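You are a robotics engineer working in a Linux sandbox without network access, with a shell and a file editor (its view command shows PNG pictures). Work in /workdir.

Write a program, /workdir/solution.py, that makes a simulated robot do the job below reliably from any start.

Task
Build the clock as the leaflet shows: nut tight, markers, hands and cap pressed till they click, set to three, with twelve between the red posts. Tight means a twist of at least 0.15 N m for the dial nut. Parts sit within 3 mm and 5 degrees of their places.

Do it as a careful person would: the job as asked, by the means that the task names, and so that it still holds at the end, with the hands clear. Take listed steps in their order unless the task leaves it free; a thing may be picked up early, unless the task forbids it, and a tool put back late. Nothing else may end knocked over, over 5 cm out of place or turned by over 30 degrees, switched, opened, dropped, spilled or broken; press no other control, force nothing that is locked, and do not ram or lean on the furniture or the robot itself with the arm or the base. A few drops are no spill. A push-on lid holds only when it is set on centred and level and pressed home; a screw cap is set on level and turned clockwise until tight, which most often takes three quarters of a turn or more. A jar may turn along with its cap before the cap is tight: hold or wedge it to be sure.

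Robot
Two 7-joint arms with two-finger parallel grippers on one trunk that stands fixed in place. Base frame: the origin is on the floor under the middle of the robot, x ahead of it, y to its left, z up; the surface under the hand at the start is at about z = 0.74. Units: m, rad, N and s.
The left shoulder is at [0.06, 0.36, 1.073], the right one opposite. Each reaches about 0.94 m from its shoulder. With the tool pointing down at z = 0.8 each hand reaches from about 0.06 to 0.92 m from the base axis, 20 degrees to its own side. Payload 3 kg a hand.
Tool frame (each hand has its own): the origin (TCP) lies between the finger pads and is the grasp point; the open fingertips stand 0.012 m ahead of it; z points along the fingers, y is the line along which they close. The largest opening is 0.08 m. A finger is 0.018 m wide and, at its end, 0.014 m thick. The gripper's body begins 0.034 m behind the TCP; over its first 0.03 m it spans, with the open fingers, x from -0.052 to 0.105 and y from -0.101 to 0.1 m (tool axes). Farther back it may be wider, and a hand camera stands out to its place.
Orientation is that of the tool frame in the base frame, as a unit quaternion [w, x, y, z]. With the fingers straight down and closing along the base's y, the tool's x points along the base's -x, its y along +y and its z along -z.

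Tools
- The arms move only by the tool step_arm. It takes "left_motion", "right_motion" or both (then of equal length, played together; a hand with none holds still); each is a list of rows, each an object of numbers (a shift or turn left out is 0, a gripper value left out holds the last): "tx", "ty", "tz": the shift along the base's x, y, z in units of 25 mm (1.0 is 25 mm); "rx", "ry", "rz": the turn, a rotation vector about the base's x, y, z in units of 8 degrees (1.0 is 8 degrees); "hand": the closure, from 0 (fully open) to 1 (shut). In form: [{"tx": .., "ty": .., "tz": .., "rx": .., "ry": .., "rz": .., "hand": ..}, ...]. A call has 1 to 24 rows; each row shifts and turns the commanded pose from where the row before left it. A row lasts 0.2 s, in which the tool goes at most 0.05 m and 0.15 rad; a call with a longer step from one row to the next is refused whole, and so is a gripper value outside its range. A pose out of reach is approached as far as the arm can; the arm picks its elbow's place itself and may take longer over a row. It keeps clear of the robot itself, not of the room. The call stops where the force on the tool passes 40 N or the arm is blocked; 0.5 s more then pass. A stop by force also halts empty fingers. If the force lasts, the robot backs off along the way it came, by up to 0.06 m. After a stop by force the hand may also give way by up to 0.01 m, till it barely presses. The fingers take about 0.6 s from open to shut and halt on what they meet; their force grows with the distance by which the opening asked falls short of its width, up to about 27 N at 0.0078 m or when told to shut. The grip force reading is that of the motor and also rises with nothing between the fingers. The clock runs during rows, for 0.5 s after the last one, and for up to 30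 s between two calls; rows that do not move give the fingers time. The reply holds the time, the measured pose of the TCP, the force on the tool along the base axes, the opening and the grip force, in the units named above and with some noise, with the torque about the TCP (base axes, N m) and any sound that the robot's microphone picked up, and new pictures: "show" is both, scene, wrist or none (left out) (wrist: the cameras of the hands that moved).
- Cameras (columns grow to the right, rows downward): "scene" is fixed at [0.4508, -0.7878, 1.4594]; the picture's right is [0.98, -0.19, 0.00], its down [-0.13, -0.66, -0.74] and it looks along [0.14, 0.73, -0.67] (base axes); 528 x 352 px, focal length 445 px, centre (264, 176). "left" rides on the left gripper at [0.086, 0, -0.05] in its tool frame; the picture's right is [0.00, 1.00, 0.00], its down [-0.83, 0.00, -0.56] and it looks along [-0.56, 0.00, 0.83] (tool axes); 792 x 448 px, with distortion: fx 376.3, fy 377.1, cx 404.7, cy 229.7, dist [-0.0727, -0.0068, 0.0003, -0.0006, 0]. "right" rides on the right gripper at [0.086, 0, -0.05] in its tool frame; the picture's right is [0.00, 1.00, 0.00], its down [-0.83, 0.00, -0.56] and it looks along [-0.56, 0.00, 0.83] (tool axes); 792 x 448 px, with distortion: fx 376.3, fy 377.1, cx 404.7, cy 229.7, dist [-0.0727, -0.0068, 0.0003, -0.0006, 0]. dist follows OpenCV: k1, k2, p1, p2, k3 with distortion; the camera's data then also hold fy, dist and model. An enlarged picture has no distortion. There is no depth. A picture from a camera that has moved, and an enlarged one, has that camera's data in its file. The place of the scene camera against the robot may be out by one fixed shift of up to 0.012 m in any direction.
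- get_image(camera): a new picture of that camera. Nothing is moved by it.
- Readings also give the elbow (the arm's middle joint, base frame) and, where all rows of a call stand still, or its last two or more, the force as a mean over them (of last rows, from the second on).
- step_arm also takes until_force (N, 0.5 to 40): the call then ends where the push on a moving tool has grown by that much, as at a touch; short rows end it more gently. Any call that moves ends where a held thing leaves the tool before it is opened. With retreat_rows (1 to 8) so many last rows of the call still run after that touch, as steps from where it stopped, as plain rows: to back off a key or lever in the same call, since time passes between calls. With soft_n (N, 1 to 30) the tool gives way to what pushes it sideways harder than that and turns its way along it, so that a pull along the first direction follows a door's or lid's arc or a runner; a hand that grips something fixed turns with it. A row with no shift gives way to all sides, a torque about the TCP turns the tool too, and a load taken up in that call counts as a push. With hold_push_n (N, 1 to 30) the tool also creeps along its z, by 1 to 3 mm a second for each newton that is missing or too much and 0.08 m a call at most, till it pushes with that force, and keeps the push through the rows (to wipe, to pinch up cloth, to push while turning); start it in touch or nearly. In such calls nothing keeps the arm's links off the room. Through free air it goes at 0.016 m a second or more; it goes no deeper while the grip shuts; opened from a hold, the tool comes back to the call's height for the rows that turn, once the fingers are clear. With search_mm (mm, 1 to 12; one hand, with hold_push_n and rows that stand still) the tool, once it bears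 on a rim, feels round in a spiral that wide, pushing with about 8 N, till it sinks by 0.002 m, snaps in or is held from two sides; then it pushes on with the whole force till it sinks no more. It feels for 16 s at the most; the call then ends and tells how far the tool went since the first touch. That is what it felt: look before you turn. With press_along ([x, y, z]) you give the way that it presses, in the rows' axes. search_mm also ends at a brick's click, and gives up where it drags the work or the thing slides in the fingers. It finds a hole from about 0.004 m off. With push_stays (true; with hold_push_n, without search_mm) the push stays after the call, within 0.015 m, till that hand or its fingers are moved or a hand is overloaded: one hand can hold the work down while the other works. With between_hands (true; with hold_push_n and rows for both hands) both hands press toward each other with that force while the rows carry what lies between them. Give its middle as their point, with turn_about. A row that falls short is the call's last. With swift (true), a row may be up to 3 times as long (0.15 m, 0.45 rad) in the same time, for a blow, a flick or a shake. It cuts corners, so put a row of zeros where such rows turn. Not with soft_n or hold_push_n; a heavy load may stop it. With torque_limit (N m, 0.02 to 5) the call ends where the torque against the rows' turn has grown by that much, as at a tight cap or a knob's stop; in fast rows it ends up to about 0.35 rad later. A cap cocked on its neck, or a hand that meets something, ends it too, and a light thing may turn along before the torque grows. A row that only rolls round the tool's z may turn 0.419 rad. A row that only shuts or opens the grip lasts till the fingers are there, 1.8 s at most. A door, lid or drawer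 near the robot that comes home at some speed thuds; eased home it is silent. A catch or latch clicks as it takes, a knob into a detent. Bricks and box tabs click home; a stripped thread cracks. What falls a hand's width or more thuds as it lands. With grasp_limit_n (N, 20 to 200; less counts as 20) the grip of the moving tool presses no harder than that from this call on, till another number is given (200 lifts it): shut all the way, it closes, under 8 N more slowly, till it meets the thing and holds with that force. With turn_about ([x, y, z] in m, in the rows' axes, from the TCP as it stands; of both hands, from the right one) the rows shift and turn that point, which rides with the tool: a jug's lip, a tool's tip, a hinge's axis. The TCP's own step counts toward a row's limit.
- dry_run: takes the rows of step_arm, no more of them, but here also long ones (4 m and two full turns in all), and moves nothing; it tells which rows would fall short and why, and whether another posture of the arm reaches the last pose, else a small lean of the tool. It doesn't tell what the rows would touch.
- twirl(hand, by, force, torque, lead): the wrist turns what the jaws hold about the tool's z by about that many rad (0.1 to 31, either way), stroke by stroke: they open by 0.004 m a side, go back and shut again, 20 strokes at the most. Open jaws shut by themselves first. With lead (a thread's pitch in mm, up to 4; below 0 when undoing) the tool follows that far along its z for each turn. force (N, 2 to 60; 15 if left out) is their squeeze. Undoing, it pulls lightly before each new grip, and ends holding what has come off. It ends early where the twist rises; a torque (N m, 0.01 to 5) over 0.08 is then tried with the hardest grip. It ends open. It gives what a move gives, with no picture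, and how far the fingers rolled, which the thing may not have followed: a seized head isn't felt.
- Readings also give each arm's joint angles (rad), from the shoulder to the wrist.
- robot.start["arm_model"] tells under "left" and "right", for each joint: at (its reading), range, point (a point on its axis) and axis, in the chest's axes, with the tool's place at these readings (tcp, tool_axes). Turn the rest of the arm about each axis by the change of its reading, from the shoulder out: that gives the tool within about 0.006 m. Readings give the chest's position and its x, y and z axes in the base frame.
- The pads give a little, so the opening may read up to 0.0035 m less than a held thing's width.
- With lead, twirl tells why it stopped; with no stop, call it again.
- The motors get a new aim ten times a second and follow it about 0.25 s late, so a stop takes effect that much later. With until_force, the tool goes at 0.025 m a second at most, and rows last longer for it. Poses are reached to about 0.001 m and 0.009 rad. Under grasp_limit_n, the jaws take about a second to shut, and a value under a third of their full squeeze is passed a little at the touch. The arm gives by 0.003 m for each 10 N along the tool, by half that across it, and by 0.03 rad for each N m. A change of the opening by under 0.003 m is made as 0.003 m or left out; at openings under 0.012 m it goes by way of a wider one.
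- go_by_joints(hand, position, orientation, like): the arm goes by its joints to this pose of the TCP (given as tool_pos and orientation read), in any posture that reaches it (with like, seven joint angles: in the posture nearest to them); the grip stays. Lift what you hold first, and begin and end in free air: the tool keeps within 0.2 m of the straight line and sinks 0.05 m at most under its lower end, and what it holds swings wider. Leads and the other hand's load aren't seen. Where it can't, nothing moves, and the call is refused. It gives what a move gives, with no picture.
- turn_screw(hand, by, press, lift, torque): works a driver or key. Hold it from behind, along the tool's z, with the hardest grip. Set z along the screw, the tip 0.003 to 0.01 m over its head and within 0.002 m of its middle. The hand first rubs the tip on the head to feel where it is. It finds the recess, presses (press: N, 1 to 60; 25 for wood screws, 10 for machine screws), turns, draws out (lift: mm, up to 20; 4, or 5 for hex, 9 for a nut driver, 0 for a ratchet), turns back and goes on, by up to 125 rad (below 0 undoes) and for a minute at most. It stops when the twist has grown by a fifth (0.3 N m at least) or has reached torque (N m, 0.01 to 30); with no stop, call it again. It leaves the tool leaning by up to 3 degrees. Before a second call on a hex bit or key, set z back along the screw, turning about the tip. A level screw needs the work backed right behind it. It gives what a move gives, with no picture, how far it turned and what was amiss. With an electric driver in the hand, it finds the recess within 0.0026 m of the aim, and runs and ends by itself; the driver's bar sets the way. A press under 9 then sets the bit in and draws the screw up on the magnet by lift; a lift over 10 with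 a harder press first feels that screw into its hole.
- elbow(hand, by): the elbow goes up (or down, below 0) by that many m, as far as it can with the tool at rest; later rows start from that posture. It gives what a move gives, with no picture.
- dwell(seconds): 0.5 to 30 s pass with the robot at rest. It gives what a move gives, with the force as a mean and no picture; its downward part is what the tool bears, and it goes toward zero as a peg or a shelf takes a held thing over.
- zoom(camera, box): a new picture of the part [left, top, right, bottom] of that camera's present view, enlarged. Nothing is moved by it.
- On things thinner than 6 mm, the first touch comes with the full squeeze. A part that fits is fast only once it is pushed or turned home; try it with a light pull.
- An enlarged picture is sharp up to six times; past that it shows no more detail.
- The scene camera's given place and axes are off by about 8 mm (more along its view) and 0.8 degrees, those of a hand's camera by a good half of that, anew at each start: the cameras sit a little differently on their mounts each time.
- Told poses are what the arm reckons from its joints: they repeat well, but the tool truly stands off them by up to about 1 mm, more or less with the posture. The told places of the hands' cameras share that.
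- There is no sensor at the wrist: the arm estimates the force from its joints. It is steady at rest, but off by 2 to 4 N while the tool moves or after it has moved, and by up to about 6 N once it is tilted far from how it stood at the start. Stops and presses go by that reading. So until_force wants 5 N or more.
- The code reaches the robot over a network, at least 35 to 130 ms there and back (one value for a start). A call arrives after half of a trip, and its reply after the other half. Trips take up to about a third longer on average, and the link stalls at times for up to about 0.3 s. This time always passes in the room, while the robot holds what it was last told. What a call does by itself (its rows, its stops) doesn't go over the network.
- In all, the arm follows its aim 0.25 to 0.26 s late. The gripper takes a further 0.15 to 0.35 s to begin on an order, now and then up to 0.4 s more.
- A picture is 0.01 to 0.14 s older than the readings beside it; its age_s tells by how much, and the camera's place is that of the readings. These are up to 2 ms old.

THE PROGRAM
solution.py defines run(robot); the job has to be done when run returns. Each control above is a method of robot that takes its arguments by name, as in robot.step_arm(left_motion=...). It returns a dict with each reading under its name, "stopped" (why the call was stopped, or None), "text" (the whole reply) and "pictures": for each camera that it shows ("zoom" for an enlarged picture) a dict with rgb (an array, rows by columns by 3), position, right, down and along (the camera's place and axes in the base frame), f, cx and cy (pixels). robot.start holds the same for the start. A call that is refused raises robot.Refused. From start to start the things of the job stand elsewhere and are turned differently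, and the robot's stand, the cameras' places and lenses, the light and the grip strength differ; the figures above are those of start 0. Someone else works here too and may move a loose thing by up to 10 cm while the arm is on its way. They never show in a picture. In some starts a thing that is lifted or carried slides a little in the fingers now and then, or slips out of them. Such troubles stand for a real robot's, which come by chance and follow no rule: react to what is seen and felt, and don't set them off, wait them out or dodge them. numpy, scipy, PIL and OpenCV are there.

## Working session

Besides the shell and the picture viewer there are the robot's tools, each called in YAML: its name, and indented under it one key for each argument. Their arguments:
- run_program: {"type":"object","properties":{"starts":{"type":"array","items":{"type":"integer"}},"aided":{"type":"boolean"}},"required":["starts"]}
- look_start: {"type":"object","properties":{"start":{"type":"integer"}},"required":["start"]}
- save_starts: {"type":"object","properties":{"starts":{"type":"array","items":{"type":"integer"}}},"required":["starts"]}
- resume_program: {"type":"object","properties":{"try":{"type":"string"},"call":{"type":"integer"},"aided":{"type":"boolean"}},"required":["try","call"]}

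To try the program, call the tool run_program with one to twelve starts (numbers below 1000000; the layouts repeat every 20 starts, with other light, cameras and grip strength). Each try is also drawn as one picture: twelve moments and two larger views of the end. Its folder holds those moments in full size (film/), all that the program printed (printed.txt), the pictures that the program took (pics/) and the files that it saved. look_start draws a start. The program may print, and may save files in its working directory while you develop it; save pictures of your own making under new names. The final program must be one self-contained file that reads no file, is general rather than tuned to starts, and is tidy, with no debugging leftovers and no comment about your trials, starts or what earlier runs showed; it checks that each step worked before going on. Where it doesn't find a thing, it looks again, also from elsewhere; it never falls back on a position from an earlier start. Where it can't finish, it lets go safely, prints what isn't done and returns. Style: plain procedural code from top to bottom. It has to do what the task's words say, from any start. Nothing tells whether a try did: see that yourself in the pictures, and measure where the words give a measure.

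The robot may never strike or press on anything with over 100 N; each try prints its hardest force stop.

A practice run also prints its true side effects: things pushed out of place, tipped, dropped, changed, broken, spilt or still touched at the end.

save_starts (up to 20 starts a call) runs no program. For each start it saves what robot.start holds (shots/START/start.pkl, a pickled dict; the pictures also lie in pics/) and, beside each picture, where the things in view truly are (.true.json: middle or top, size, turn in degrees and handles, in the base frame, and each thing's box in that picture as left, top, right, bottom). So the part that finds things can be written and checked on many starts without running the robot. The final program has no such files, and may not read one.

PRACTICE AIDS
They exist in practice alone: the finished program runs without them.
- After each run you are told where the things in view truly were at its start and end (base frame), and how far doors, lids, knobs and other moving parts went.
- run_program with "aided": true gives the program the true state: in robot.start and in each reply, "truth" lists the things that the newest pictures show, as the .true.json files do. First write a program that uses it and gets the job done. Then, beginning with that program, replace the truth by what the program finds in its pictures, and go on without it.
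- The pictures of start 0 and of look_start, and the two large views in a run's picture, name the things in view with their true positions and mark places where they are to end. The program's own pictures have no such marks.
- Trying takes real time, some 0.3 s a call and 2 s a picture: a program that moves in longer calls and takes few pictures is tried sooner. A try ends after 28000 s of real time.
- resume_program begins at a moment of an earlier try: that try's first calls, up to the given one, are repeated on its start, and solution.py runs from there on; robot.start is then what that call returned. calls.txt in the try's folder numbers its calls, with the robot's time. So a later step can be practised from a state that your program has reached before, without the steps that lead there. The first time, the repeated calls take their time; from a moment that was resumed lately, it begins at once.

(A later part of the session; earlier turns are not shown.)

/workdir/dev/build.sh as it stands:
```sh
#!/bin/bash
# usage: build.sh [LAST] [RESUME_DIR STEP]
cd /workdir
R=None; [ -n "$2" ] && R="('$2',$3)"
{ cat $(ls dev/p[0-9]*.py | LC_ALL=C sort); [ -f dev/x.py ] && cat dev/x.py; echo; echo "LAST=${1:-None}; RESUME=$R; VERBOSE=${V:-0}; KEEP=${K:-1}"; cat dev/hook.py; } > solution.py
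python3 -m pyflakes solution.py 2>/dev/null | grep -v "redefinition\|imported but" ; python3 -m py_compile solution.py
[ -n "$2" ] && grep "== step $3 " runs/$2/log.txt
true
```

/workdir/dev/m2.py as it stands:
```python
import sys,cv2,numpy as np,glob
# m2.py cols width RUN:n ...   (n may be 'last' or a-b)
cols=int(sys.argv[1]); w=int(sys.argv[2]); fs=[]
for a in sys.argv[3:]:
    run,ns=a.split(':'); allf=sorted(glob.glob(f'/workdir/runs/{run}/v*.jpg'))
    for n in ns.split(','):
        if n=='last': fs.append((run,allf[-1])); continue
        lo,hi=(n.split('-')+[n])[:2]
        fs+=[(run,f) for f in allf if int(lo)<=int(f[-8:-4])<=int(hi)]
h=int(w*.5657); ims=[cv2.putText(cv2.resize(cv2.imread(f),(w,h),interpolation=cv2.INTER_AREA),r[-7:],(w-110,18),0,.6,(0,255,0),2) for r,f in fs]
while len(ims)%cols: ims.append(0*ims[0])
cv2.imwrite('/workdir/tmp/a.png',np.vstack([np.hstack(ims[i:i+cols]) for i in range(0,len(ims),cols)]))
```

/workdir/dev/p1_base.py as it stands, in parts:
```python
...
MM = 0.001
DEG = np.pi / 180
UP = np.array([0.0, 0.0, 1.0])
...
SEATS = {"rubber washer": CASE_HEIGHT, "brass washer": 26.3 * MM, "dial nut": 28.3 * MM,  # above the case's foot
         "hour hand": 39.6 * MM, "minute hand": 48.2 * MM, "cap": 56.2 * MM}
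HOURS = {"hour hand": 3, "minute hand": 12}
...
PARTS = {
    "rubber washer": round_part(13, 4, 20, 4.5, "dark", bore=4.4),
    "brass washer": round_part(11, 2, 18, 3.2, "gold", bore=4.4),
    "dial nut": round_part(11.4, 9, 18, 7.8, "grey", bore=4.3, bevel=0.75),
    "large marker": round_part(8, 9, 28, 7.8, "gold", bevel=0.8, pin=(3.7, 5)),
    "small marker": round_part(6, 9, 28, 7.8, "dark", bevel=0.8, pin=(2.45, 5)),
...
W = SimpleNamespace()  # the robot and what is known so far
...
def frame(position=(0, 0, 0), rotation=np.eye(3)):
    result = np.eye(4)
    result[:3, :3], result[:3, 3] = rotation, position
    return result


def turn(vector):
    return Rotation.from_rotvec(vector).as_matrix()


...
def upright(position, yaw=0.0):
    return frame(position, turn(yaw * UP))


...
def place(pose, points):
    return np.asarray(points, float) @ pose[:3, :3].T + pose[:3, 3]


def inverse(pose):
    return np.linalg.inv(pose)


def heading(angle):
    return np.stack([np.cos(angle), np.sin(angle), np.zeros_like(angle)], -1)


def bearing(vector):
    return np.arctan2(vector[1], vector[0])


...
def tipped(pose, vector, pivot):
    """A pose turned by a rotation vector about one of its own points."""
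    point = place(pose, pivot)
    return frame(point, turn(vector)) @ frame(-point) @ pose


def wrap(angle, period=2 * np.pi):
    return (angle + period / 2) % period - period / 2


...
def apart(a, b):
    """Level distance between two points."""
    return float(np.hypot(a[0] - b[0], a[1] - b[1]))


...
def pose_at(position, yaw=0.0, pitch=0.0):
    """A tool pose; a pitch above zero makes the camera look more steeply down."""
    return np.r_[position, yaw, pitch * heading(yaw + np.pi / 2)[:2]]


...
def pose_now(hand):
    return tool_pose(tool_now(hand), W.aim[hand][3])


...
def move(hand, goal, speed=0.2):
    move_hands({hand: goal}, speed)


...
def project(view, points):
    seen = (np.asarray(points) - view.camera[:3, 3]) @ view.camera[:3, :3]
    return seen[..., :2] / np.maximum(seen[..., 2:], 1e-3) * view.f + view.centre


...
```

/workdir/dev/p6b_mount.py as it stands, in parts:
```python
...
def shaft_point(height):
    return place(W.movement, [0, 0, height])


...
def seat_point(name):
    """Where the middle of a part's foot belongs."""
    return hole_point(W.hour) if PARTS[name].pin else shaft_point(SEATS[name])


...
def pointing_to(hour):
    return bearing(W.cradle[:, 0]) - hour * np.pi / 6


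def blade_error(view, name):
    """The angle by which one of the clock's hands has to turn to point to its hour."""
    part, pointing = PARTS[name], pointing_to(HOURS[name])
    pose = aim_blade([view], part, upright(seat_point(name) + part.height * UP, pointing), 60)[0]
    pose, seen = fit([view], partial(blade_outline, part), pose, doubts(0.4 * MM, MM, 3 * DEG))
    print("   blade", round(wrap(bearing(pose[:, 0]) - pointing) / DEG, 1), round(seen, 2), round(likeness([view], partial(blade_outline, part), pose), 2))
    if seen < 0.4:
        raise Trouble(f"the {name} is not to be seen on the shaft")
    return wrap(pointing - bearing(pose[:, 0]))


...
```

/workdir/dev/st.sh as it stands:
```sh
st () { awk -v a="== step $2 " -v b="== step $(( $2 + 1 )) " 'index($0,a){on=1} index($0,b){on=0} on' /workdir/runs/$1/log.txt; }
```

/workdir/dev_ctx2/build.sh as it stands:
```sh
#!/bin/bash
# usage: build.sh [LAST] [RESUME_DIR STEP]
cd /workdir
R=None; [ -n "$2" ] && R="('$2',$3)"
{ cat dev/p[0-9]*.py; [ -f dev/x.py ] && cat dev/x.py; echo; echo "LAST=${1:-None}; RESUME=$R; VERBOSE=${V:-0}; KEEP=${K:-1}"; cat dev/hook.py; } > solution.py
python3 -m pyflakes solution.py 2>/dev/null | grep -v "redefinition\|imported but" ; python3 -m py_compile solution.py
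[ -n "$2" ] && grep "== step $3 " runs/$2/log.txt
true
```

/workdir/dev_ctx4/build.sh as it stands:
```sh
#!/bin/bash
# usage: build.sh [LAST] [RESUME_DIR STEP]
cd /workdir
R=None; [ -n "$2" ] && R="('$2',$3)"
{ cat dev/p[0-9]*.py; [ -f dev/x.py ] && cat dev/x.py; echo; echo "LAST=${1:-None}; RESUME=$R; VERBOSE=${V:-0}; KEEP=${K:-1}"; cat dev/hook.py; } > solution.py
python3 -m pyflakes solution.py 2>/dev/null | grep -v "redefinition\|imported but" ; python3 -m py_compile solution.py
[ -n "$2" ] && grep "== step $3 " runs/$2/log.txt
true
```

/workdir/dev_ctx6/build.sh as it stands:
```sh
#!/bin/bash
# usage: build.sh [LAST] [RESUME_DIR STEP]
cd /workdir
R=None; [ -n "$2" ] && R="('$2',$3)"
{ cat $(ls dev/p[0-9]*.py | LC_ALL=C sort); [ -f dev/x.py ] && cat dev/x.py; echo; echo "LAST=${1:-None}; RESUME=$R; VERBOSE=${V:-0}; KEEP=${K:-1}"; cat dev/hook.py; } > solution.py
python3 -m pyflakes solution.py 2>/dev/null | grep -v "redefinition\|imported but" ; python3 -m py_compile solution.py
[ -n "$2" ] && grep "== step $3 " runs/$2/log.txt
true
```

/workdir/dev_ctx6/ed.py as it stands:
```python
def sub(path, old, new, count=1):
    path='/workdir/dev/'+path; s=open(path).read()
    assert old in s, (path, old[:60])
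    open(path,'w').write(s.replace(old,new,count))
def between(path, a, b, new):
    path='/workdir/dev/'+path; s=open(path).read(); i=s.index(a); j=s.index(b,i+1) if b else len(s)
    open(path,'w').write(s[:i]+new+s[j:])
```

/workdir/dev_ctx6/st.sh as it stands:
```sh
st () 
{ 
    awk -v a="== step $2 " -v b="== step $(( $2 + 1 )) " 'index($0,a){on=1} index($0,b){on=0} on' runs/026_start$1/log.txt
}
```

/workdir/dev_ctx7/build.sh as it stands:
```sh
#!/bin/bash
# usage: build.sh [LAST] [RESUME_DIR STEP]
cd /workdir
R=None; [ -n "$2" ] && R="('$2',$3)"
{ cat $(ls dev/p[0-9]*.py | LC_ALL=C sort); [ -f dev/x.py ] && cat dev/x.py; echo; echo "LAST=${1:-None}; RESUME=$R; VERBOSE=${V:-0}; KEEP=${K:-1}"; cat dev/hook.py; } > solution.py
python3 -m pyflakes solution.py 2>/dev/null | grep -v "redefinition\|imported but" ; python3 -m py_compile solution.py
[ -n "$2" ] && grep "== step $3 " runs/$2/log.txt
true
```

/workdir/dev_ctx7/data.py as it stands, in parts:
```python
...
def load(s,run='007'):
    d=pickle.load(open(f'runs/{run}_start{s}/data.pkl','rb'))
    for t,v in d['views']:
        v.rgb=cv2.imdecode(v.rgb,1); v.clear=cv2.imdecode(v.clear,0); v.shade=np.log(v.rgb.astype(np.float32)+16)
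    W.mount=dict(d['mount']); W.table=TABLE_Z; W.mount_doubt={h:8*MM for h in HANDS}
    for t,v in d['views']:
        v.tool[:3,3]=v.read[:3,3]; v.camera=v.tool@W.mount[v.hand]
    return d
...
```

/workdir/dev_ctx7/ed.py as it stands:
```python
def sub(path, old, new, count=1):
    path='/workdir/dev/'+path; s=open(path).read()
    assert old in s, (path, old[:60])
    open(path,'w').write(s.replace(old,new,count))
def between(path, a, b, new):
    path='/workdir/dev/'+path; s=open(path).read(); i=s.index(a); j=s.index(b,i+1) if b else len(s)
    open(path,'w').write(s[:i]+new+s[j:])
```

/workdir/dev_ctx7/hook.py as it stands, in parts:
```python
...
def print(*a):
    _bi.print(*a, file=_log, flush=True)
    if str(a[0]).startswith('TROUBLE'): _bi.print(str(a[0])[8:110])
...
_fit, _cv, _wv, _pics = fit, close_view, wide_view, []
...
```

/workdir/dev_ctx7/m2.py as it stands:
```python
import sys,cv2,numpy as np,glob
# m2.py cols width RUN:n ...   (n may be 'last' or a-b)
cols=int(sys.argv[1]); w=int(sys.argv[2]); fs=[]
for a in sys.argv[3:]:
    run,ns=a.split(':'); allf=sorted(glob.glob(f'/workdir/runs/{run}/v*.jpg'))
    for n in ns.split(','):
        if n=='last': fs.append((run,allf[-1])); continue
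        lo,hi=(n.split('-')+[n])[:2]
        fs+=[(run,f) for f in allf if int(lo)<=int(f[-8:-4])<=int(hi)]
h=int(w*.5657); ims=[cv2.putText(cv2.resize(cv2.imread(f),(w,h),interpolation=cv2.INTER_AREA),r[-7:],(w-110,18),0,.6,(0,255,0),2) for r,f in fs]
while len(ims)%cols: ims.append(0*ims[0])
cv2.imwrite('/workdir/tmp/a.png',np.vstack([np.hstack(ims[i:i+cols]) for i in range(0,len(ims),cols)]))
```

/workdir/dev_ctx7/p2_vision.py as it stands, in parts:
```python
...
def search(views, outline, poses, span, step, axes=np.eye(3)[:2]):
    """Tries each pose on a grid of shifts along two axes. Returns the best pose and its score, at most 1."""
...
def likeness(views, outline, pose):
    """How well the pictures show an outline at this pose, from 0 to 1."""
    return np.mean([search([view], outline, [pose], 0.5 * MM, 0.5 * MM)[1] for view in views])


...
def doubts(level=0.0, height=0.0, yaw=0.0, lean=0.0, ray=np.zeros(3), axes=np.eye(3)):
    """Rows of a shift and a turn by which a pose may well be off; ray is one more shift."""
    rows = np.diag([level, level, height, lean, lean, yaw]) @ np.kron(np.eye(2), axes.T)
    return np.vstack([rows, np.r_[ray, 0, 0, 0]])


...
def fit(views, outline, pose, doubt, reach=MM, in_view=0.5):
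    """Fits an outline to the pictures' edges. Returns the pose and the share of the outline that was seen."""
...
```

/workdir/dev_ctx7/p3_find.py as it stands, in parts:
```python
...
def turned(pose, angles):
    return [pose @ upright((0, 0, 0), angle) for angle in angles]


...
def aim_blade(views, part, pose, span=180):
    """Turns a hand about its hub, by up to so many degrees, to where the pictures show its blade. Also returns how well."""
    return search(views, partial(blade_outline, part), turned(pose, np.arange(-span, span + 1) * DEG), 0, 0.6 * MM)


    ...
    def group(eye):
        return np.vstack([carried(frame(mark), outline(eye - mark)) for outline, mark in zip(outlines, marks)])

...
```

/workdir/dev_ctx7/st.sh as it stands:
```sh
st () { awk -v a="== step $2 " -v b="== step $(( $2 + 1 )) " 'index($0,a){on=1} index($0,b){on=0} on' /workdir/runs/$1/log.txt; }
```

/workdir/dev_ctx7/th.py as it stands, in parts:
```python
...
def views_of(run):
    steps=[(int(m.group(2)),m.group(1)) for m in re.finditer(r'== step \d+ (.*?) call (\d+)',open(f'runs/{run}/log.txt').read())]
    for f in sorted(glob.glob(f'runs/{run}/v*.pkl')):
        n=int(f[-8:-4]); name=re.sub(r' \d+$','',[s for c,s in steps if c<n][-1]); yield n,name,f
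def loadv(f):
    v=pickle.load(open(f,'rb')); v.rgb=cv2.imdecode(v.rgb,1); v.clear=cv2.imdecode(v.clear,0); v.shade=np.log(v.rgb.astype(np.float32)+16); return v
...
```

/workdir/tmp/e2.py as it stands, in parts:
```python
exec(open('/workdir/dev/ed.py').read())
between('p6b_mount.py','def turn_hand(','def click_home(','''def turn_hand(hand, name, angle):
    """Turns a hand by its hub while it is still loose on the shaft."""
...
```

```bash
cd /workdir && . dev/st.sh; st 042_start67 20 | cut -c1-150 | tail -52 | grep -v "step_arm [0-9] *l" ; ls runs/042_start67/v08[6-9]*.jpg runs/042_start67/v09*.jpg | tr '\n' ' '
```

```text
   held -0.87 [-0.55 -0.09  5.03] -0.2 0.86
   shaft [ 0.23 -0.47 -0.19] 0.88 0.66
  #864 t1415 step_arm 12 {'until_force': 6.0} l [ 570.3 -126.2  846.4] F[-1. -3. -2.] w13.2  stopped in row 6 (left hand): the force on the tool chang
   down [-0.1  -0.17 11.1 ]
  #865 t1418 step_arm 8 {'hold_push_n': 8, 'press_along': [0, 0, -1], 'search_mm': 2.5} l [ 569.5 -125.7  834.7] F[-1. -2.  0.] w13.2 the left tool we
   down [-0.9   0.33 -0.6 ]
   down [-0.9   0.33 -0.6 ]
  #866 t1419 step_arm 1{'hand': 0.71}  l [ 569.5 -125.7  834.7] F[-1. -2. -1.] w23.1 
  #871 t1428 go_by_joints 0 [0.66 0.68 0.09 1.33 0.14 1.32 0.77] l [ 557.6 -126.6  965.2] F[-1. -2. -3.] w23.1 
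  #873 t1430 step_arm 1{'hand': 0.0}  l [ 557.5 -126.6  965.4] F[-1. -2. -2.] w79.8 
   dial [0.54 1.26 0.16] 0.96
   blade -2.6 0.54 0.55
  #876 t1433 step_arm 1{'hand': 0.7250000000000001}  l [ 557.5 -126.6  965.4] F[-1. -2. -2.] w22.3 
  #879 t1438 step_arm 11 {'until_force': 6.0} l [ 570.5 -125.   837. ] F[-2. -3. -0.] w22.3 
  #880 t1439 step_arm 1{'hand': 1.0}  l [ 570.5 -125.2  836.9] F[-3. -3. -1.] w13.2 
  #881 t1440 step_arm 1 {'torque_limit': 0.25} l [ 570.5 -125.2  836.9] F[-1. -2. -1.] w13.2 
  #882 t1441 step_arm 1{'hand': 0.7250000000000001}  l [ 570.6 -125.2  836.9] F[-1. -2. -1.] w22.3 
  #886 t1445 step_arm 1{'hand': 0.0}  l [ 557.8 -126.3  966.1] F[-1. -1. -2.] w80.0 
   dial [-0.28  0.31  0.03] 0.96
   blade 3.5 0.56 0.52
  #889 t1448 step_arm 1{'hand': 0.7250000000000001}  l [ 557.8 -126.3  966.1] F[-1. -1. -2.] w22.1 
  #892 t1454 step_arm 10 {'until_force': 6.0} l [ 570.3 -124.8  835.7] F[-2. -2. -1.] w22.1 
  #893 t1455 step_arm 1{'hand': 1.0}  l [ 570.4 -124.8  835.7] F[-1. -2. -2.] w13.2 
  #894 t1456 step_arm 1 {'torque_limit': 0.25} l [ 570.4 -124.8  835.8] F[-3. -1. -1.] w13.2 
  #895 t1457 step_arm 1{'hand': 0.7250000000000001}  l [ 570.4 -124.9  835.7] F[-3. -1. -1.] w22.3 
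  #899 t1462 step_arm 1{'hand': 0.0}  l [ 557.9 -125.2  966.4] F[-0. -1. -3.] w80.0 
   dial [0.01 0.42 0.02] 0.96
   blade -0.1 0.54 0.52
  #902 t1465 step_arm 1{'hand': 0.925}  l [ 557.9 -125.2  966.4] F[-0. -1. -3.] w5.7 
  #905 t1472 step_arm 20 {'until_force': 6.0} l [ 570.4 -124.6  843.6] F[-1. -1. -2.] w5.7  stopped in row 20 (left hand): the force on the tool chang
  #906 t1474 step_arm 8 {'hold_push_n': 30, 'press_along': [0, 0, -1]} l [ 570.9 -125.3  842.1] F[-12.   7.  30.] w6.3 heard: snap 
   top press [ 0.79 -1.29 -0.17] True
runs/042_start67/v0862.jpg runs/042_start67/v0875.jpg runs/042_start67/v0888.jpg runs/042_start67/v0901.jpg runs/042_start67/v0914.jpg runs/042_start67/v0917.jpg runs/042_start67/v0926.jpg runs/042_start67/v0927.jpg runs/042_start67/v0930.jpg runs/042_start67/v0939.jpg runs/042_start67/v0940.jpg runs/042_start67/v0951.jpg 
```

```bash
cd /workdir && python3 dev/m2.py 2 792 042_start67:875,888,901,951
```

```text
(no output)
```

View /workdir/tmp/a.png

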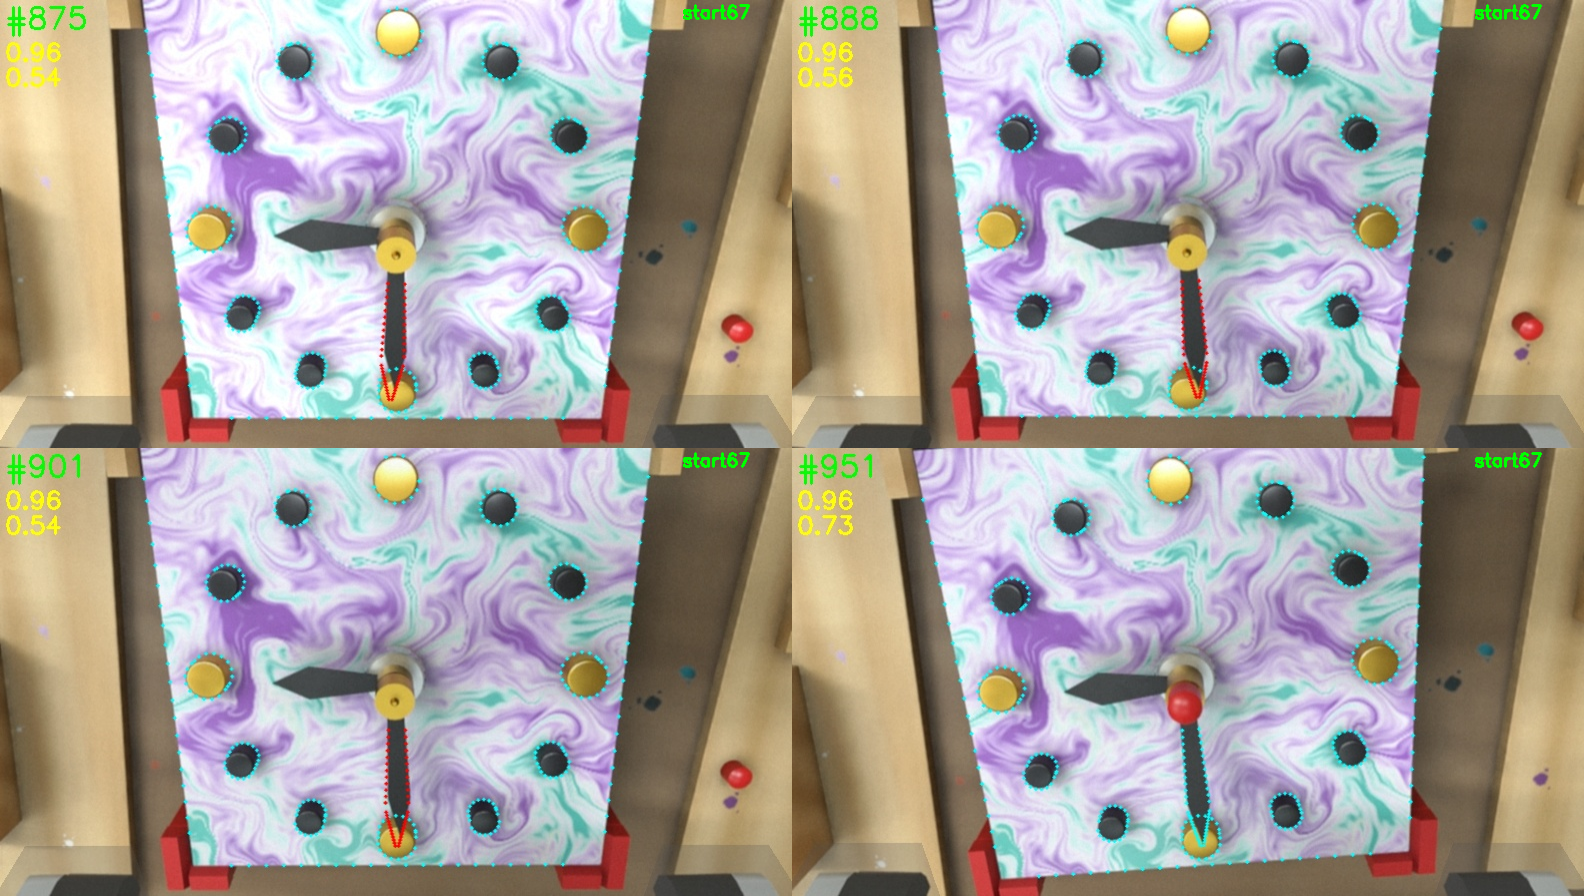

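```bash
cd /workdir && cat dev/data.py | head -20; cat > dev/t29.py <<'EOF'
exec(open('dev/th.py').read())
run='042_start67'
vars(W).update(pickle.load(open(f'runs/{run}/ck21.pkl','rb'))[1])
ims=[]
for n in (875,888,901,951):
    v=loadv(f'runs/{run}/v{n:04d}.pkl')
    P=[p for m,(p,_) in v.marks.items() if m[0]=='dial_outline'][0]
    yaw=pointing_to(12)+wrap(bearing(P[:,0])-pointing_to(12),np.pi/2)
    part=PARTS['minute hand']; foot=P[:3,3]+(SEATS['minute hand']-25.5*MM)*UP
    out=[]
    for droop in (0,4,8,12,16,20):
        base=upright(foot+part.height*UP,yaw)
        poses=[p@frame(-part.height/2*UP)@frame(rotation=turn([0,droop*DEG,0]))@frame(part.height/2*UP) for p in turned(base,np.arange(-10,10.1,.5)*DEG)]
        pose,sc=search([v],partial(blade_outline,part),poses,0,.6*MM)
        out.append(f"{droop}: {wrap(bearing(pose[:,0])-yaw)/DEG:4.1f} ({sc:.2f})")
    print(n,*out)
    c=project(v,foot+30*MM*heading(yaw)).astype(int)
    ims.append(cv2.resize(v.rgb[c[1]-110:c[1]+110,c[0]-60:c[0]+60,::-1],None,fx=3,fy=3,interpolation=cv2.INTER_CUBIC))
cv2.imwrite('tmp/a.png',np.hstack(ims))
EOF
python3 dev/t29.py
```

```text
import sys,glob,pickle; sys.path.insert(0,'dev')
from util import mont
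def load_main():
    src=''.join(open(f).read() for f in sorted(glob.glob('dev/p[0-9]*.py')))
    open('tmp/main.py','w').write(src)
    return src
load_main(); sys.path.insert(0,'tmp')
from main import *
def load(s,run='007'):
    d=pickle.load(open(f'runs/{run}_start{s}/data.pkl','rb'))
    for t,v in d['views']:
        v.rgb=cv2.imdecode(v.rgb,1); v.clear=cv2.imdecode(v.clear,0); v.shade=np.log(v.rgb.astype(np.float32)+16)
    W.mount=dict(d['mount']); W.table=TABLE_Z; W.mount_doubt={h:8*MM for h in HANDS}
    for t,v in d['views']:
        v.tool[:3,3]=v.read[:3,3]; v.camera=v.tool@W.mount[v.hand]
    return d
STARTS=[1,3,4,10,14,18]
def rgb_of(v): return np.clip(np.exp(v.shade)-16,0,255).astype('u1')
def draw(v,items,im=None,r=1):
    im=rgb_of(v).copy() if im is None else im
875 0: -2.5 (0.55) 4: -1.5 (0.63) 8: -1.0 (0.92) 12: -1.0 (0.84) 16: -2.0 (0.69) 20: -2.0 (0.57)
888 0:  4.5 (0.55) 4:  4.0 (0.65) 8:  3.5 (0.94) 12:  3.5 (0.82) 16:  2.0 (0.69) 20:  2.5 (0.57)
901 0:  0.0 (0.51) 4:  1.0 (0.66) 8:  1.0 (0.93) 12:  1.0 (0.84) 16:  0.0 (0.69) 20:  0.0 (0.58)
951 0:  1.0 (0.65) 4:  1.0 (0.91) 8:  1.0 (0.83) 12: -0.5 (0.70) 16: -1.5 (0.55) 20: -1.0 (0.54)
```

View /workdir/tmp/a.png

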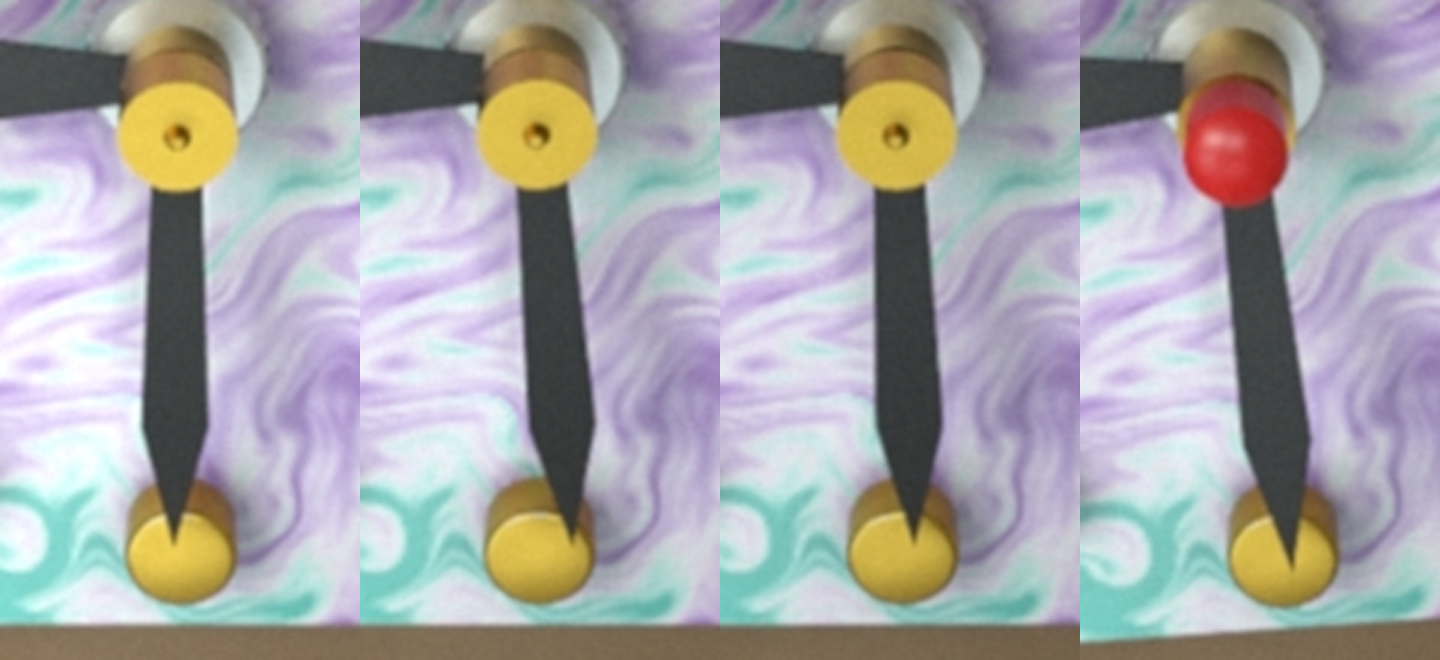

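```bash
cd /workdir && cat > dev/t30.py <<'EOF'
exec(open('dev/th.py').read())
import sys
def drooped(part,pose,d): return pose@frame(-part.height/2*UP)@frame(rotation=turn([0,d,0]))@frame(part.height/2*UP)
for run in sys.argv[1:]:
    vars(W).update(pickle.load(open(f'runs/{run}/ck21.pkl','rb'))[1])
    vs=[]
    for n,name,f in views_of(run):
        if not name.startswith('last'): continue
        v=loadv(f)
        if any(m[0]=='blade_outline' for m in v.marks): vs.append(v)
    vs=vs[:3]
    if not vs: continue
    P=[p for m,(p,_) in vs[0].marks.items() if m[0]=='dial_outline'][0]
    for v in vs[1:]:
        Q=[p for m,(p,_) in v.marks.items() if m[0]=='dial_outline'][0]
        v.camera=P@inverse(Q)@v.camera
    yaw=pointing_to(12)+wrap(bearing(P[:,0])-pointing_to(12),np.pi/2)
    out=[]
    for kind,hour in HOURS.items():
        part=PARTS[kind]; foot=P[:3,3]+(SEATS[kind]-25.5*MM)*UP
        base=upright(foot+part.height*UP,yaw-hour*np.pi/6)
        ol=partial(blade_outline,part)
        pose,sc=search(vs,ol,[drooped(part,p,d*DEG) for p in turned(base,np.arange(-15,15.1,1)*DEG) for d in range(-4,11,2)],0,.6*MM)
        pose,seen=fit(vs,ol,pose,doubts(.5*MM,1*MM,yaw=3*DEG,lean=3*DEG))
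        tip=place(pose,[part.blade[-1][0],0,-part.height]); mid=place(pose,[part.blade[1][0],0,-part.height])
        out.append(f"{kind[:4]} yaw {wrap(bearing(pose[:,0])-yaw+hour*np.pi/6)/DEG:5.1f} droop {-np.arcsin(pose[2,0])/DEG:4.1f} roll {np.arcsin(pose[2,1])/DEG:4.1f} tipz {(tip[2]-foot[2])*1000:4.1f} r {apart(tip,foot)*1000:4.1f} ({sc:.2f} {seen:.2f})")
    how=re.findall(r'== step (?:19|20) .*?(?===)',open(f'runs/{run}/log.txt').read(),re.S)
    print(run,len(vs),*out,[('top' if 'top press' in h else 'grip')+('+pop' if 'pop' in h else '') for h in how])
EOF
python3 dev/t30.py $(cd runs; ls -d 040_* 042_* | grep -v 040_start67)
```

```text
040_start55 3 hour yaw  -1.0 droop  3.7 roll -0.6 tipz -2.8 r 45.3 (0.93 0.99) minu yaw   7.4 droop  1.8 roll  1.0 tipz -2.1 r 65.1 (0.91 0.94) ['grip', 'grip+pop']
040_start56 1 hour yaw   0.4 droop  8.7 roll  1.1 tipz -6.8 r 44.7 (0.94 1.00) minu yaw   0.7 droop  3.1 roll -1.0 tipz -3.8 r 66.0 (0.92 0.83) ['top', 'grip']
040_start57 1 hour yaw  -1.8 droop -0.6 roll -0.8 tipz  0.0 r 46.1 (0.89 0.96) minu yaw   0.6 droop  4.1 roll -0.7 tipz -4.6 r 65.7 (0.90 1.00) ['grip', 'grip']
040_start58 3 hour yaw  12.3 droop  3.6 roll -0.5 tipz -2.2 r 45.0 (0.92 0.96) minu yaw  -4.8 droop  2.2 roll  1.2 tipz -2.0 r 65.0 (0.78 0.92) ['grip', 'grip']
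040_start61 3 hour yaw  -0.3 droop  2.4 roll -1.2 tipz -1.9 r 45.2 (0.90 0.98) minu yaw  -3.4 droop  4.0 roll  0.8 tipz -4.5 r 65.2 (0.92 0.70) ['grip', 'grip+pop']
040_start64 3 hour yaw  -0.5 droop  0.7 roll  0.0 tipz -1.4 r 45.9 (0.92 0.97) minu yaw  -6.9 droop  2.7 roll -1.6 tipz -2.8 r 65.3 (0.97 0.95) ['top', 'top']
040_start65 1 hour yaw  -0.9 droop  5.1 roll -0.0 tipz -4.2 r 45.2 (0.88 0.75) minu yaw  -1.4 droop  1.3 roll  1.1 tipz -1.2 r 65.3 (0.85 0.94) ['top', 'grip+pop']
040_start70 1 hour yaw  -1.4 droop  2.7 roll -1.5 tipz -2.1 r 45.8 (0.97 1.00) minu yaw  -1.2 droop -4.3 roll -0.0 tipz  5.1 r 65.9 (0.83 0.73) ['grip', 'grip']
040_start73 3 hour yaw  -0.0 droop  0.5 roll  1.8 tipz -1.1 r 45.9 (0.92 1.00) minu yaw  -7.1 droop  1.8 roll -1.1 tipz -1.6 r 65.0 (0.85 0.92) ['top', 'top']
042_start67 1 hour yaw  -0.1 droop  0.8 roll -0.7 tipz -1.1 r 46.0 (0.96 1.00) minu yaw   1.5 droop  4.3 roll -1.5 tipz -4.7 r 65.7 (0.92 1.00) ['top', 'top']
```

```bash
cd /workdir && f=$(ls shots/*/pics/*left*.true.json | head -1); python3 -c "
import json,sys,glob
for f in glob.glob('shots/0/pics/*.true.json'):
    d=json.load(open(f)); d=d if isinstance(d,list) else d.get('things',d)
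    for t in d:
        if 'hand' in str(t.get('name','')) or 'cap' in str(t.get('name','')): print(f[-20:],t)
"; ls runs/042_start67 | grep -v "^v0\|^ck"; ls runs/042_start67/film | tail -4
```

```text
calls.txt
film
film.png
log.txt
pics
printed.txt
solution.py
08_925s.png
09_1140s.png
10_1331s.png
11_1534s.png
```

```bash
cd /workdir && find . -name "*.true.json" | head -4; f=$(find . -name "*.true.json" | head -3); for g in $f; do python3 - "$g" <<'EOF'
import json,sys
d=json.load(open(sys.argv[1]))
s=json.dumps(d)
import re
for m in re.finditer(r'\{[^{}]*(hand|cap)[^{}]*\}',s): print(m.group(0)[:400])
EOF
done
```

```text
./shots/3/pics/000_scene.true.json
./shots/3/pics/000_right.true.json
./shots/3/pics/000_left.true.json
./shots/8/pics/000_scene.true.json
```

```bash
cd /workdir; head -c 700 shots/3/pics/000_right.true.json; echo; grep -il "hand" shots/*/pics/*.true.json | head -5; python3 - <<'EOF'
import json,glob,collections
c=collections.Counter()
ex={}
for f in glob.glob('/workdir/shots/*/pics/*.true.json'):
    d=json.load(open(f))
    items=d if isinstance(d,list) else [x for v in d.values() if isinstance(v,list) for x in v if isinstance(x,dict)]
    for t in items:
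        n=t.get('name') or t.get('what'); c[n]+=1; ex[n]=t
print(c)
for n in ex:
    if n and ('hand' in n or 'cap' in n): print(ex[n])
EOF
```

```text
{"time_s": 0.0, "things": [{"name": "clock cradle", "centre": [0.636, -0.062, 0.772], "size": [0.206, 0.206, 0.063], "yaw": 4.0, "tilt": 0, "foot_top_z": [0.74, 0.803], "box": [406, 15, 673, 251]}, {"name": "clock movement", "centre": [0.566, -0.305, 0.779], "size": [0.055, 0.074, 0.06], "yaw": 93.0, "tilt": 0, "foot_top_z": [0.749, 0.809], "box": [223, 16, 300, 108]}, {"name": "rubber washer", "centre": [0.713, 0.261, 0.758], "size": [0.026, 0.026, 0.004], "yaw": -89.0, "tilt": 0, "foot_top_z": [0.756, 0.76], "box": [750, 199, 773, 219]}, {"name": "poured panel", "centre": [0.739, -0.351, 0.792], "size": [0.18, 0.18, 0.006], "yaw": -95.0, "tilt": 0, "foot_top_z": [0.789, 0.795], "box": [134
Counter({'small marker': 360, 'large marker': 240, 'clock cradle': 60, 'clock movement': 60, 'rubber washer': 60, 'poured panel': 60, 'brass washer': 60, 'dial nut': 60})
```

```bash
cd /workdir && cat > tmp/e3.py <<'EOF'
exec(open('/workdir/dev/ed.py').read())
sub('p6b_mount.py','''    """The angle by which one of the clock's hands has to turn to point to its hour."""
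    part, pointing = PARTS[name], pointing_to(HOURS[name])
    pose = aim_blade([view], part, upright(seat_point(name) + part.height * UP, pointing), 60)[0]
    pose, seen = fit([view], partial(blade_outline, part), pose, doubts(0.4 * MM, MM, 3 * DEG))
    print("   blade", round(wrap(bearing(pose[:, 0]) - pointing) / DEG, 1), round(seen, 2), round(likeness([view], partial(blade_outline, part), pose), 2))
''','''    """The angle by which one of the clock's hands, which may droop, has to turn to point to its hour."""
    part, pointing = PARTS[name], pointing_to(HOURS[name])
    outline = partial(blade_outline, part)
    levels = turned(upright(seat_point(name) + part.height * UP, pointing), np.arange(-60, 61) * DEG)
    poses = [tipped(pose, droop * DEG * pose[:3, 1], -part.height / 2 * UP) for pose in levels for droop in (0, 3, 6, 9)]
    pose = search([view], outline, poses, 0, 0.6 * MM)[0]
    pose, seen = fit([view], outline, pose, doubts(0.3 * MM, MM, 3 * DEG, 2 * DEG))
    print("   blade", round(wrap(bearing(pose[:, 0]) - pointing) / DEG, 1), "droop", round(-np.arcsin(pose[2, 0]) / DEG, 1), round(seen, 2), round(likeness([view], outline, pose), 2))
''')
EOF
python3 tmp/e3.py
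cat > dev/x.py <<'EOF'

def _truth(hand):
    v = _cv(hand, shaft_point(50 * MM), 5 * MM)
    t = getattr(W.robot, 'truth', None)
    t = t.get('things', t) if isinstance(t, dict) else t
    if isinstance(t, dict): t = [x for v in t.values() for x in (v['things'] if isinstance(v, dict) else v)]
    for x in t or []:
        if any(w in x['name'] for w in ('hand', 'cap', 'cradle', 'movement')): print('   TRUE', {k: v for k, v in x.items() if k != 'box'})
_vd = view_dial
def view_dial(hand, yaws):
    v = _vd(hand, yaws); _truth(hand); return v
_mp = measure_part
def measure_part(hand, *a):
    r = _mp(hand, *a); t = getattr(W.robot, 'truth', None); print('   TRUE0', str(t)[:600]); return r
EOF
K=1 dev/build.sh 23 042_start67 19
```

```text
== step 19 hour hand call 783 real 880 elbow y 0.30
```

resume_program:
  try: "042_start67"
  call: 783
  aided: true

```text
start 67: the program ran to its end; ended at 1539 s after 194 calls; force stops 2, the hardest at 40 N; side effects: none; picture: runs/043_start67/film.png
truly, at the start (base frame, m): clock cradle middle [0.57, -0.125, 0.772], turned -85.0 degrees; clock movement middle [0.432, -0.5, 0.77], turned -105.0 degrees; rubber washer middle [0.608, 0.214, 0.758], turned -90.0 degrees; poured panel middle [0.632, -0.362, 0.792], turned -91.0 degrees; brass washer middle [0.608, 0.16, 0.757], turned -90.0 degrees; dial nut middle [0.616, 0.118, 0.753], turned 17.0 degrees; large marker middle [0.453, 0.213, 0.761], turned -90.0 degrees; small marker middle [0.497, 0.213, 0.761], turned -90.0 degrees; small marker middle [0.497, 0.167, 0.761], turned -90.0 degrees; large marker middle [0.453, 0.167, 0.761], turned -90.0 degrees; small marker middle [0.497, 0.121, 0.761], turned -90.0 degrees; small marker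 middle [0.497, 0.075, 0.761], turned -90.0 degrees; large marker middle [0.453, 0.121, 0.761], turned -90.0 degrees; small marker middle [0.541, 0.213, 0.761], turned -90.0 degrees; small marker middle [0.541, 0.167, 0.761], turned -90.0 degrees; large marker middle [0.453, 0.075, 0.761], turned -90.0 degrees
truly, at the end (base frame, m): clock cradle middle [0.568, -0.124, 0.772], turned -86.0 degrees; rubber washer middle [0.568, -0.125, 0.792], turned -93.0 degrees; poured panel middle [0.568, -0.124, 0.797], turned -86.0 degrees; brass washer middle [0.568, -0.124, 0.801], turned -87.0 degrees; dial nut middle [0.568, -0.125, 0.807], turned -12.0 degrees; large marker middle [0.641, -0.118, 0.802], turned -90.0 degrees; small marker middle [0.633, -0.156, 0.802], turned -89.0 degrees; small marker middle [0.502, -0.092, 0.802], turned -89.0 degrees; large marker middle [0.573, -0.197, 0.802], turned -90.0 degrees; small marker middle [0.527, -0.063, 0.802], turned -90.0 degrees; small marker middle [0.6, -0.058, 0.802], turned -59.0 degrees; large marker middle [0.495, -0.129, 0.802], turned -90.0 degrees; small marker middle [0.609, -0.184, 0.802], turned -90.0 degrees; small marker middle [0.536, -0.19, 0.802], turned -90.0 degrees; large marker middle [0.562, -0.051, 0.802], turned -90.0 degrees; small marker middle [0.507, -0.165, 0.802], turned -90.0 degrees
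```

```bash
cd /workdir && grep -v "^  #" runs/043_start67/log.txt | grep -v "final\|dial \|held" | cut -c1-330; grep "40 N" runs/043_start67/log.txt | cut -c1-300
```

```text
== step 19 hour hand call 783 real 0 elbow y 0.00
   part hour hand [ 465.63 -379.49  755.21] 0.86 True
   part hour hand [ 465.47 -379.66  756.31] 0.87 True
   TRUE0 [{'name': 'clock cradle', 'centre': [0.57, -0.126, 0.772], 'size': [0.206, 0.206, 0.063], 'yaw': -86.0, 'tilt': 0, 'foot_top_z': [0.74, 0.803]}, {'name': 'clock movement', 'centre': [0.58, -0.125, 0.804], 'size': [0.055, 0.074, 0.06], 'yaw': -86.0, 'tilt': 0, 'foot_top_z': [0.774, 0.835]}, {'name': 'rubber washer', 'cen
   grip [0.04 0.01 5.01] 12 False
   shaft [-0.35 -0.91 -0.28] 0.7 0.52
   down [ 0.15  0.7  -0.44]
   TRUE {'name': 'clock cradle', 'centre': [0.57, -0.126, 0.772], 'size': [0.206, 0.206, 0.063], 'yaw': -86.0, 'tilt': 0, 'foot_top_z': [0.74, 0.803]}
   TRUE {'name': 'clock movement', 'centre': [0.58, -0.126, 0.804], 'size': [0.055, 0.074, 0.06], 'yaw': -86.0, 'tilt': 0, 'foot_top_z': [0.774, 0.835]}
   blade 0.5 droop -0.4 1.0 0.95
   top press [ 0.41  0.23 -0.27] True
== step 20 minute hand call 838 real 56 elbow y 0.38
   part minute hand [677.75 175.12 757.1 ] 0.9 True
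   part minute hand [677.78 175.74 757.63] 0.87 True
   TRUE0 [{'name': 'clock cradle', 'centre': [0.57, -0.126, 0.772], 'size': [0.206, 0.206, 0.063], 'yaw': -86.0, 'tilt': 0, 'foot_top_z': [0.74, 0.803]}, {'name': 'clock movement', 'centre': [0.58, -0.126, 0.804], 'size': [0.055, 0.074, 0.06], 'yaw': -86.0, 'tilt': 0, 'foot_top_z': [0.774, 0.835]}, {'name': 'rubber washer', 'cen
   grip [-0.26  0.01  4.66] -90 False
   shaft [-0.48 -0.61 -0.6 ] 0.89 0.75
   down [-0.09 -0.14 11.17]
   down [-2.59  0.66 -1.23]
   down [-2.59  0.66 -1.23]
   TRUE {'name': 'clock cradle', 'centre': [0.568, -0.125, 0.772], 'size': [0.206, 0.206, 0.063], 'yaw': -86.0, 'tilt': 0, 'foot_top_z': [0.74, 0.803]}
   TRUE {'name': 'clock movement', 'centre': [0.578, -0.125, 0.804], 'size': [0.055, 0.074, 0.06], 'yaw': -86.0, 'tilt': 0, 'foot_top_z': [0.774, 0.835]}
   blade 20.2 droop 8.3 1.0 0.98
   TRUE {'name': 'clock cradle', 'centre': [0.568, -0.125, 0.772], 'size': [0.206, 0.206, 0.063], 'yaw': -86.0, 'tilt': 0, 'foot_top_z': [0.74, 0.803]}
   TRUE {'name': 'clock movement', 'centre': [0.577, -0.125, 0.804], 'size': [0.055, 0.074, 0.06], 'yaw': -86.0, 'tilt': 0, 'foot_top_z': [0.774, 0.835]}
   blade 2.6 droop 7.8 1.0 0.95
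   TRUE {'name': 'clock cradle', 'centre': [0.568, -0.125, 0.772], 'size': [0.206, 0.206, 0.063], 'yaw': -86.0, 'tilt': 0, 'foot_top_z': [0.74, 0.803]}
   TRUE {'name': 'clock movement', 'centre': [0.577, -0.125, 0.804], 'size': [0.055, 0.074, 0.06], 'yaw': -86.0, 'tilt': 0, 'foot_top_z': [0.774, 0.835]}
   blade 3.2 droop 7.7 1.0 0.95
   TRUE {'name': 'clock cradle', 'centre': [0.568, -0.125, 0.772], 'size': [0.206, 0.206, 0.063], 'yaw': -86.0, 'tilt': 0, 'foot_top_z': [0.74, 0.803]}
   TRUE {'name': 'clock movement', 'centre': [0.577, -0.124, 0.804], 'size': [0.055, 0.074, 0.06], 'yaw': -86.0, 'tilt': 0, 'foot_top_z': [0.774, 0.835]}
   blade 2.9 droop 7.8 1.0 0.95
   TRUE {'name': 'clock cradle', 'centre': [0.568, -0.124, 0.772], 'size': [0.206, 0.206, 0.063], 'yaw': -86.0, 'tilt': 0, 'foot_top_z': [0.74, 0.803]}
   TRUE {'name': 'clock movement', 'centre': [0.577, -0.123, 0.804], 'size': [0.055, 0.074, 0.06], 'yaw': -86.0, 'tilt': 0, 'foot_top_z': [0.774, 0.835]}
   blade 1.2 droop 7.9 1.0 0.94
   top press [ 0.64 -0.83 -0.27] True
== step 21 cap call 942 real 161 elbow y 0.38
   part cap [628.41  49.6  754.95] 0.95 True
   part cap [628.34  49.54 755.57] 0.94 True
   TRUE0 [{'name': 'clock cradle', 'centre': [0.568, -0.124, 0.772], 'size': [0.206, 0.206, 0.063], 'yaw': -86.0, 'tilt': 0, 'foot_top_z': [0.74, 0.803]}, {'name': 'clock movement', 'centre': [0.577, -0.123, 0.804], 'size': [0.055, 0.074, 0.06], 'yaw': -86.0, 'tilt': 0, 'foot_top_z': [0.774, 0.835]}, {'name': 'rubber washer', 'c
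   grip [-0.46 -0.    4.45] -60 False
   shaft [-0.35 -0.83 -0.72] 0.91 0.77
   down [ 0.44 -0.66 -0.53]
   pushed True
== step 22 last look at the clock call 970 real 189 elbow y 0.25
   TRUE {'name': 'clock cradle', 'centre': [0.568, -0.124, 0.772], 'size': [0.206, 0.206, 0.063], 'yaw': -86.0, 'tilt': 0, 'foot_top_z': [0.74, 0.803]}
   TRUE {'name': 'clock movement', 'centre': [0.577, -0.124, 0.804], 'size': [0.055, 0.074, 0.06], 'yaw': -86.0, 'tilt': 0, 'foot_top_z': [0.774, 0.835]}
   blade 0.6 droop 1.5 1.0 0.97
The hour hand is 0.6 degrees off 3.
   blade 2.3 droop 3.3 1.0 0.93
The minute hand is 2.3 degrees off 12.
== step 23 end call 977
  #836 t1368 step_arm 8 {'hold_push_n': 30, 'press_along': [0, 0, -1]} r [ 570.8 -126.3  833.4] F[2. 1. 1.] w6.5 heard: snap  stopped in row 4 (right hand): the force on the tool passed its limit at 40 N (the readings are from after the stop); the commanded pose is now the measured one
```

```bash
cd /workdir && cat > dev/x.py <<'EOF'

def _truth(hand):
    back = W.aim[hand].copy()
    yaw = back[3]
    move(hand, pose_at(shaft_point(110 * MM), yaw))
    move(hand, pose_at(shaft_point(110 * MM) + 80 * MM * heading(yaw), yaw))
    W.robot.get_image(camera=hand)
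    for x in W.robot.truth:
        if any(w in x['name'] for w in ('hand', 'cap', 'cradle')): print('   TRUE', *[v for k, v in x.items() if k != 'box'])
    move(hand, pose_at(shaft_point(110 * MM), yaw))
_vd = view_dial
def view_dial(hand, yaws):
    v = _vd(hand, yaws); _truth(hand); return v
_pl = play
def play(paths, **o):
    h = next(iter(paths)); a = pose_now(h); want = paths[h][-1] - W.aim[h]
    r = _pl(paths, **o)
    if 'torque_limit' in o: print('   turned', round(want[3] / DEG, 1), round((pose_now(h) - a)[3] / DEG, 1), (pose_now(h) - a)[:3] * 1000, r)
    return r
EOF
K=1 dev/build.sh 23 042_start67 19
```

```text
== step 19 hour hand call 783 real 880 elbow y 0.30
```

resume_program:
  try: "042_start67"
  call: 783
  aided: true

```text
start 67: the program ran to its end; ended at 1363 s after 50 calls; force stops 0; side effects: none; picture: runs/044_start67/film.png
truly, at the start (base frame, m): clock cradle middle [0.57, -0.125, 0.772], turned -85.0 degrees; clock movement middle [0.432, -0.5, 0.77], turned -105.0 degrees; rubber washer middle [0.608, 0.214, 0.758], turned -90.0 degrees; poured panel middle [0.632, -0.362, 0.792], turned -91.0 degrees; brass washer middle [0.608, 0.16, 0.757], turned -90.0 degrees; dial nut middle [0.616, 0.118, 0.753], turned 17.0 degrees; large marker middle [0.453, 0.213, 0.761], turned -90.0 degrees; small marker middle [0.497, 0.213, 0.761], turned -90.0 degrees; small marker middle [0.497, 0.167, 0.761], turned -90.0 degrees; large marker middle [0.453, 0.167, 0.761], turned -90.0 degrees; small marker middle [0.497, 0.121, 0.761], turned -90.0 degrees; small marker middle [0.497, 0.075, 0.761], turned -90.0 degrees; large marker middle [0.453, 0.121, 0.761], turned -90.0 degrees; small marker middle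 [0.541, 0.213, 0.761], turned -90.0 degrees; small marker middle [0.541, 0.167, 0.761], turned -90.0 degrees; large marker middle [0.453, 0.075, 0.761], turned -90.0 degrees
truly, at the end (base frame, m): clock cradle middle [0.569, -0.126, 0.772], turned -86.0 degrees; clock movement middle [0.579, -0.126, 0.804], turned -86.0 degrees; poured panel middle [0.569, -0.126, 0.797], turned -86.0 degrees; brass washer middle [0.569, -0.126, 0.801], turned -87.0 degrees; dial nut middle [0.569, -0.127, 0.807], turned -11.0 degrees; large marker middle [0.642, -0.12, 0.802], turned -89.0 degrees; small marker middle [0.635, -0.157, 0.802], turned -89.0 degrees; small marker middle [0.503, -0.094, 0.802], turned -89.0 degrees; large marker middle [0.575, -0.199, 0.802], turned -89.0 degrees; small marker middle [0.528, -0.066, 0.802], turned -90.0 degrees; small marker middle [0.601, -0.06, 0.802], turned -59.0 degrees; large marker middle [0.496, -0.131, 0.802], turned -90.0 degrees; small marker middle [0.61, -0.186, 0.802], turned -90.0 degrees; small marker middle [0.538, -0.192, 0.802], turned -90.0 degrees; large marker middle [0.564, -0.053, 0.802], turned -90.0 degrees; small marker middle [0.509, -0.167, 0.802], turned -89.0 degrees
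FAILED
```

```bash
cd /workdir && grep -v "^  #" runs/044_start67/log.txt | grep -v "final\|dial \|held\|part \|grip" | cut -c1-200
```

```text
== step 19 hour hand call 783 real 0 elbow y 0.00
   shaft [-0.31 -0.84 -0.28] 0.66 0.52
   down [0.72 0.11 5.34]
   down [-1.68  0.11 -1.26]
   down [-1.68  0.11 -1.26]
ile "solution.py", line 2355, in run
    if not persist(name, step): _bi.print('GAVE UP', name); break
           ~~~~~~~^^^^^^^^^^^^
  File "solution.py", line 2221, in persist
    step()
    ~~~~^^
  File "solution.py", line 1918, in fit_hand
    error = blade_error(view_dial(hand, pointing_to(hour) + np.array([0, np.pi])), name)
                        ~~~~~~~~~^^^^^^^^^^^^^^^^^^^^^^^^^^^^^^^^^^^^^^^^^^^^^^^^
  File "solution.py", line 2277, in view_dial
    v = _vd(hand, yaws); _truth(hand); return v
                         ~~~~~~^^^^^^
  File "solution.py", line 2271, in _truth
    W.robot.get_image(camera=hand)
    ~~~~~~~~~~~~~~~~~^^^^^^^^^^^^^
  File "solution.py", line 2306, in g
    s.ey = max(s.ey, rep['left_elbow'][1]); opts = {a: b for a, b in opts.items() if a not in ('hand', 'position', 'orientation', 'like')}
                     ~~~^^^^^^^^^^^^^^
KeyError: 'left_elbow'
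```

```bash
cd /workdir && sed -i 's/    W.robot.get_image(camera=hand)/    enlarge(hand, [0, 0, 792, 448])/' dev/x.py && K=1 dev/build.sh 23 042_start67 19
```

```text
== step 19 hour hand call 783 real 880 elbow y 0.30
```

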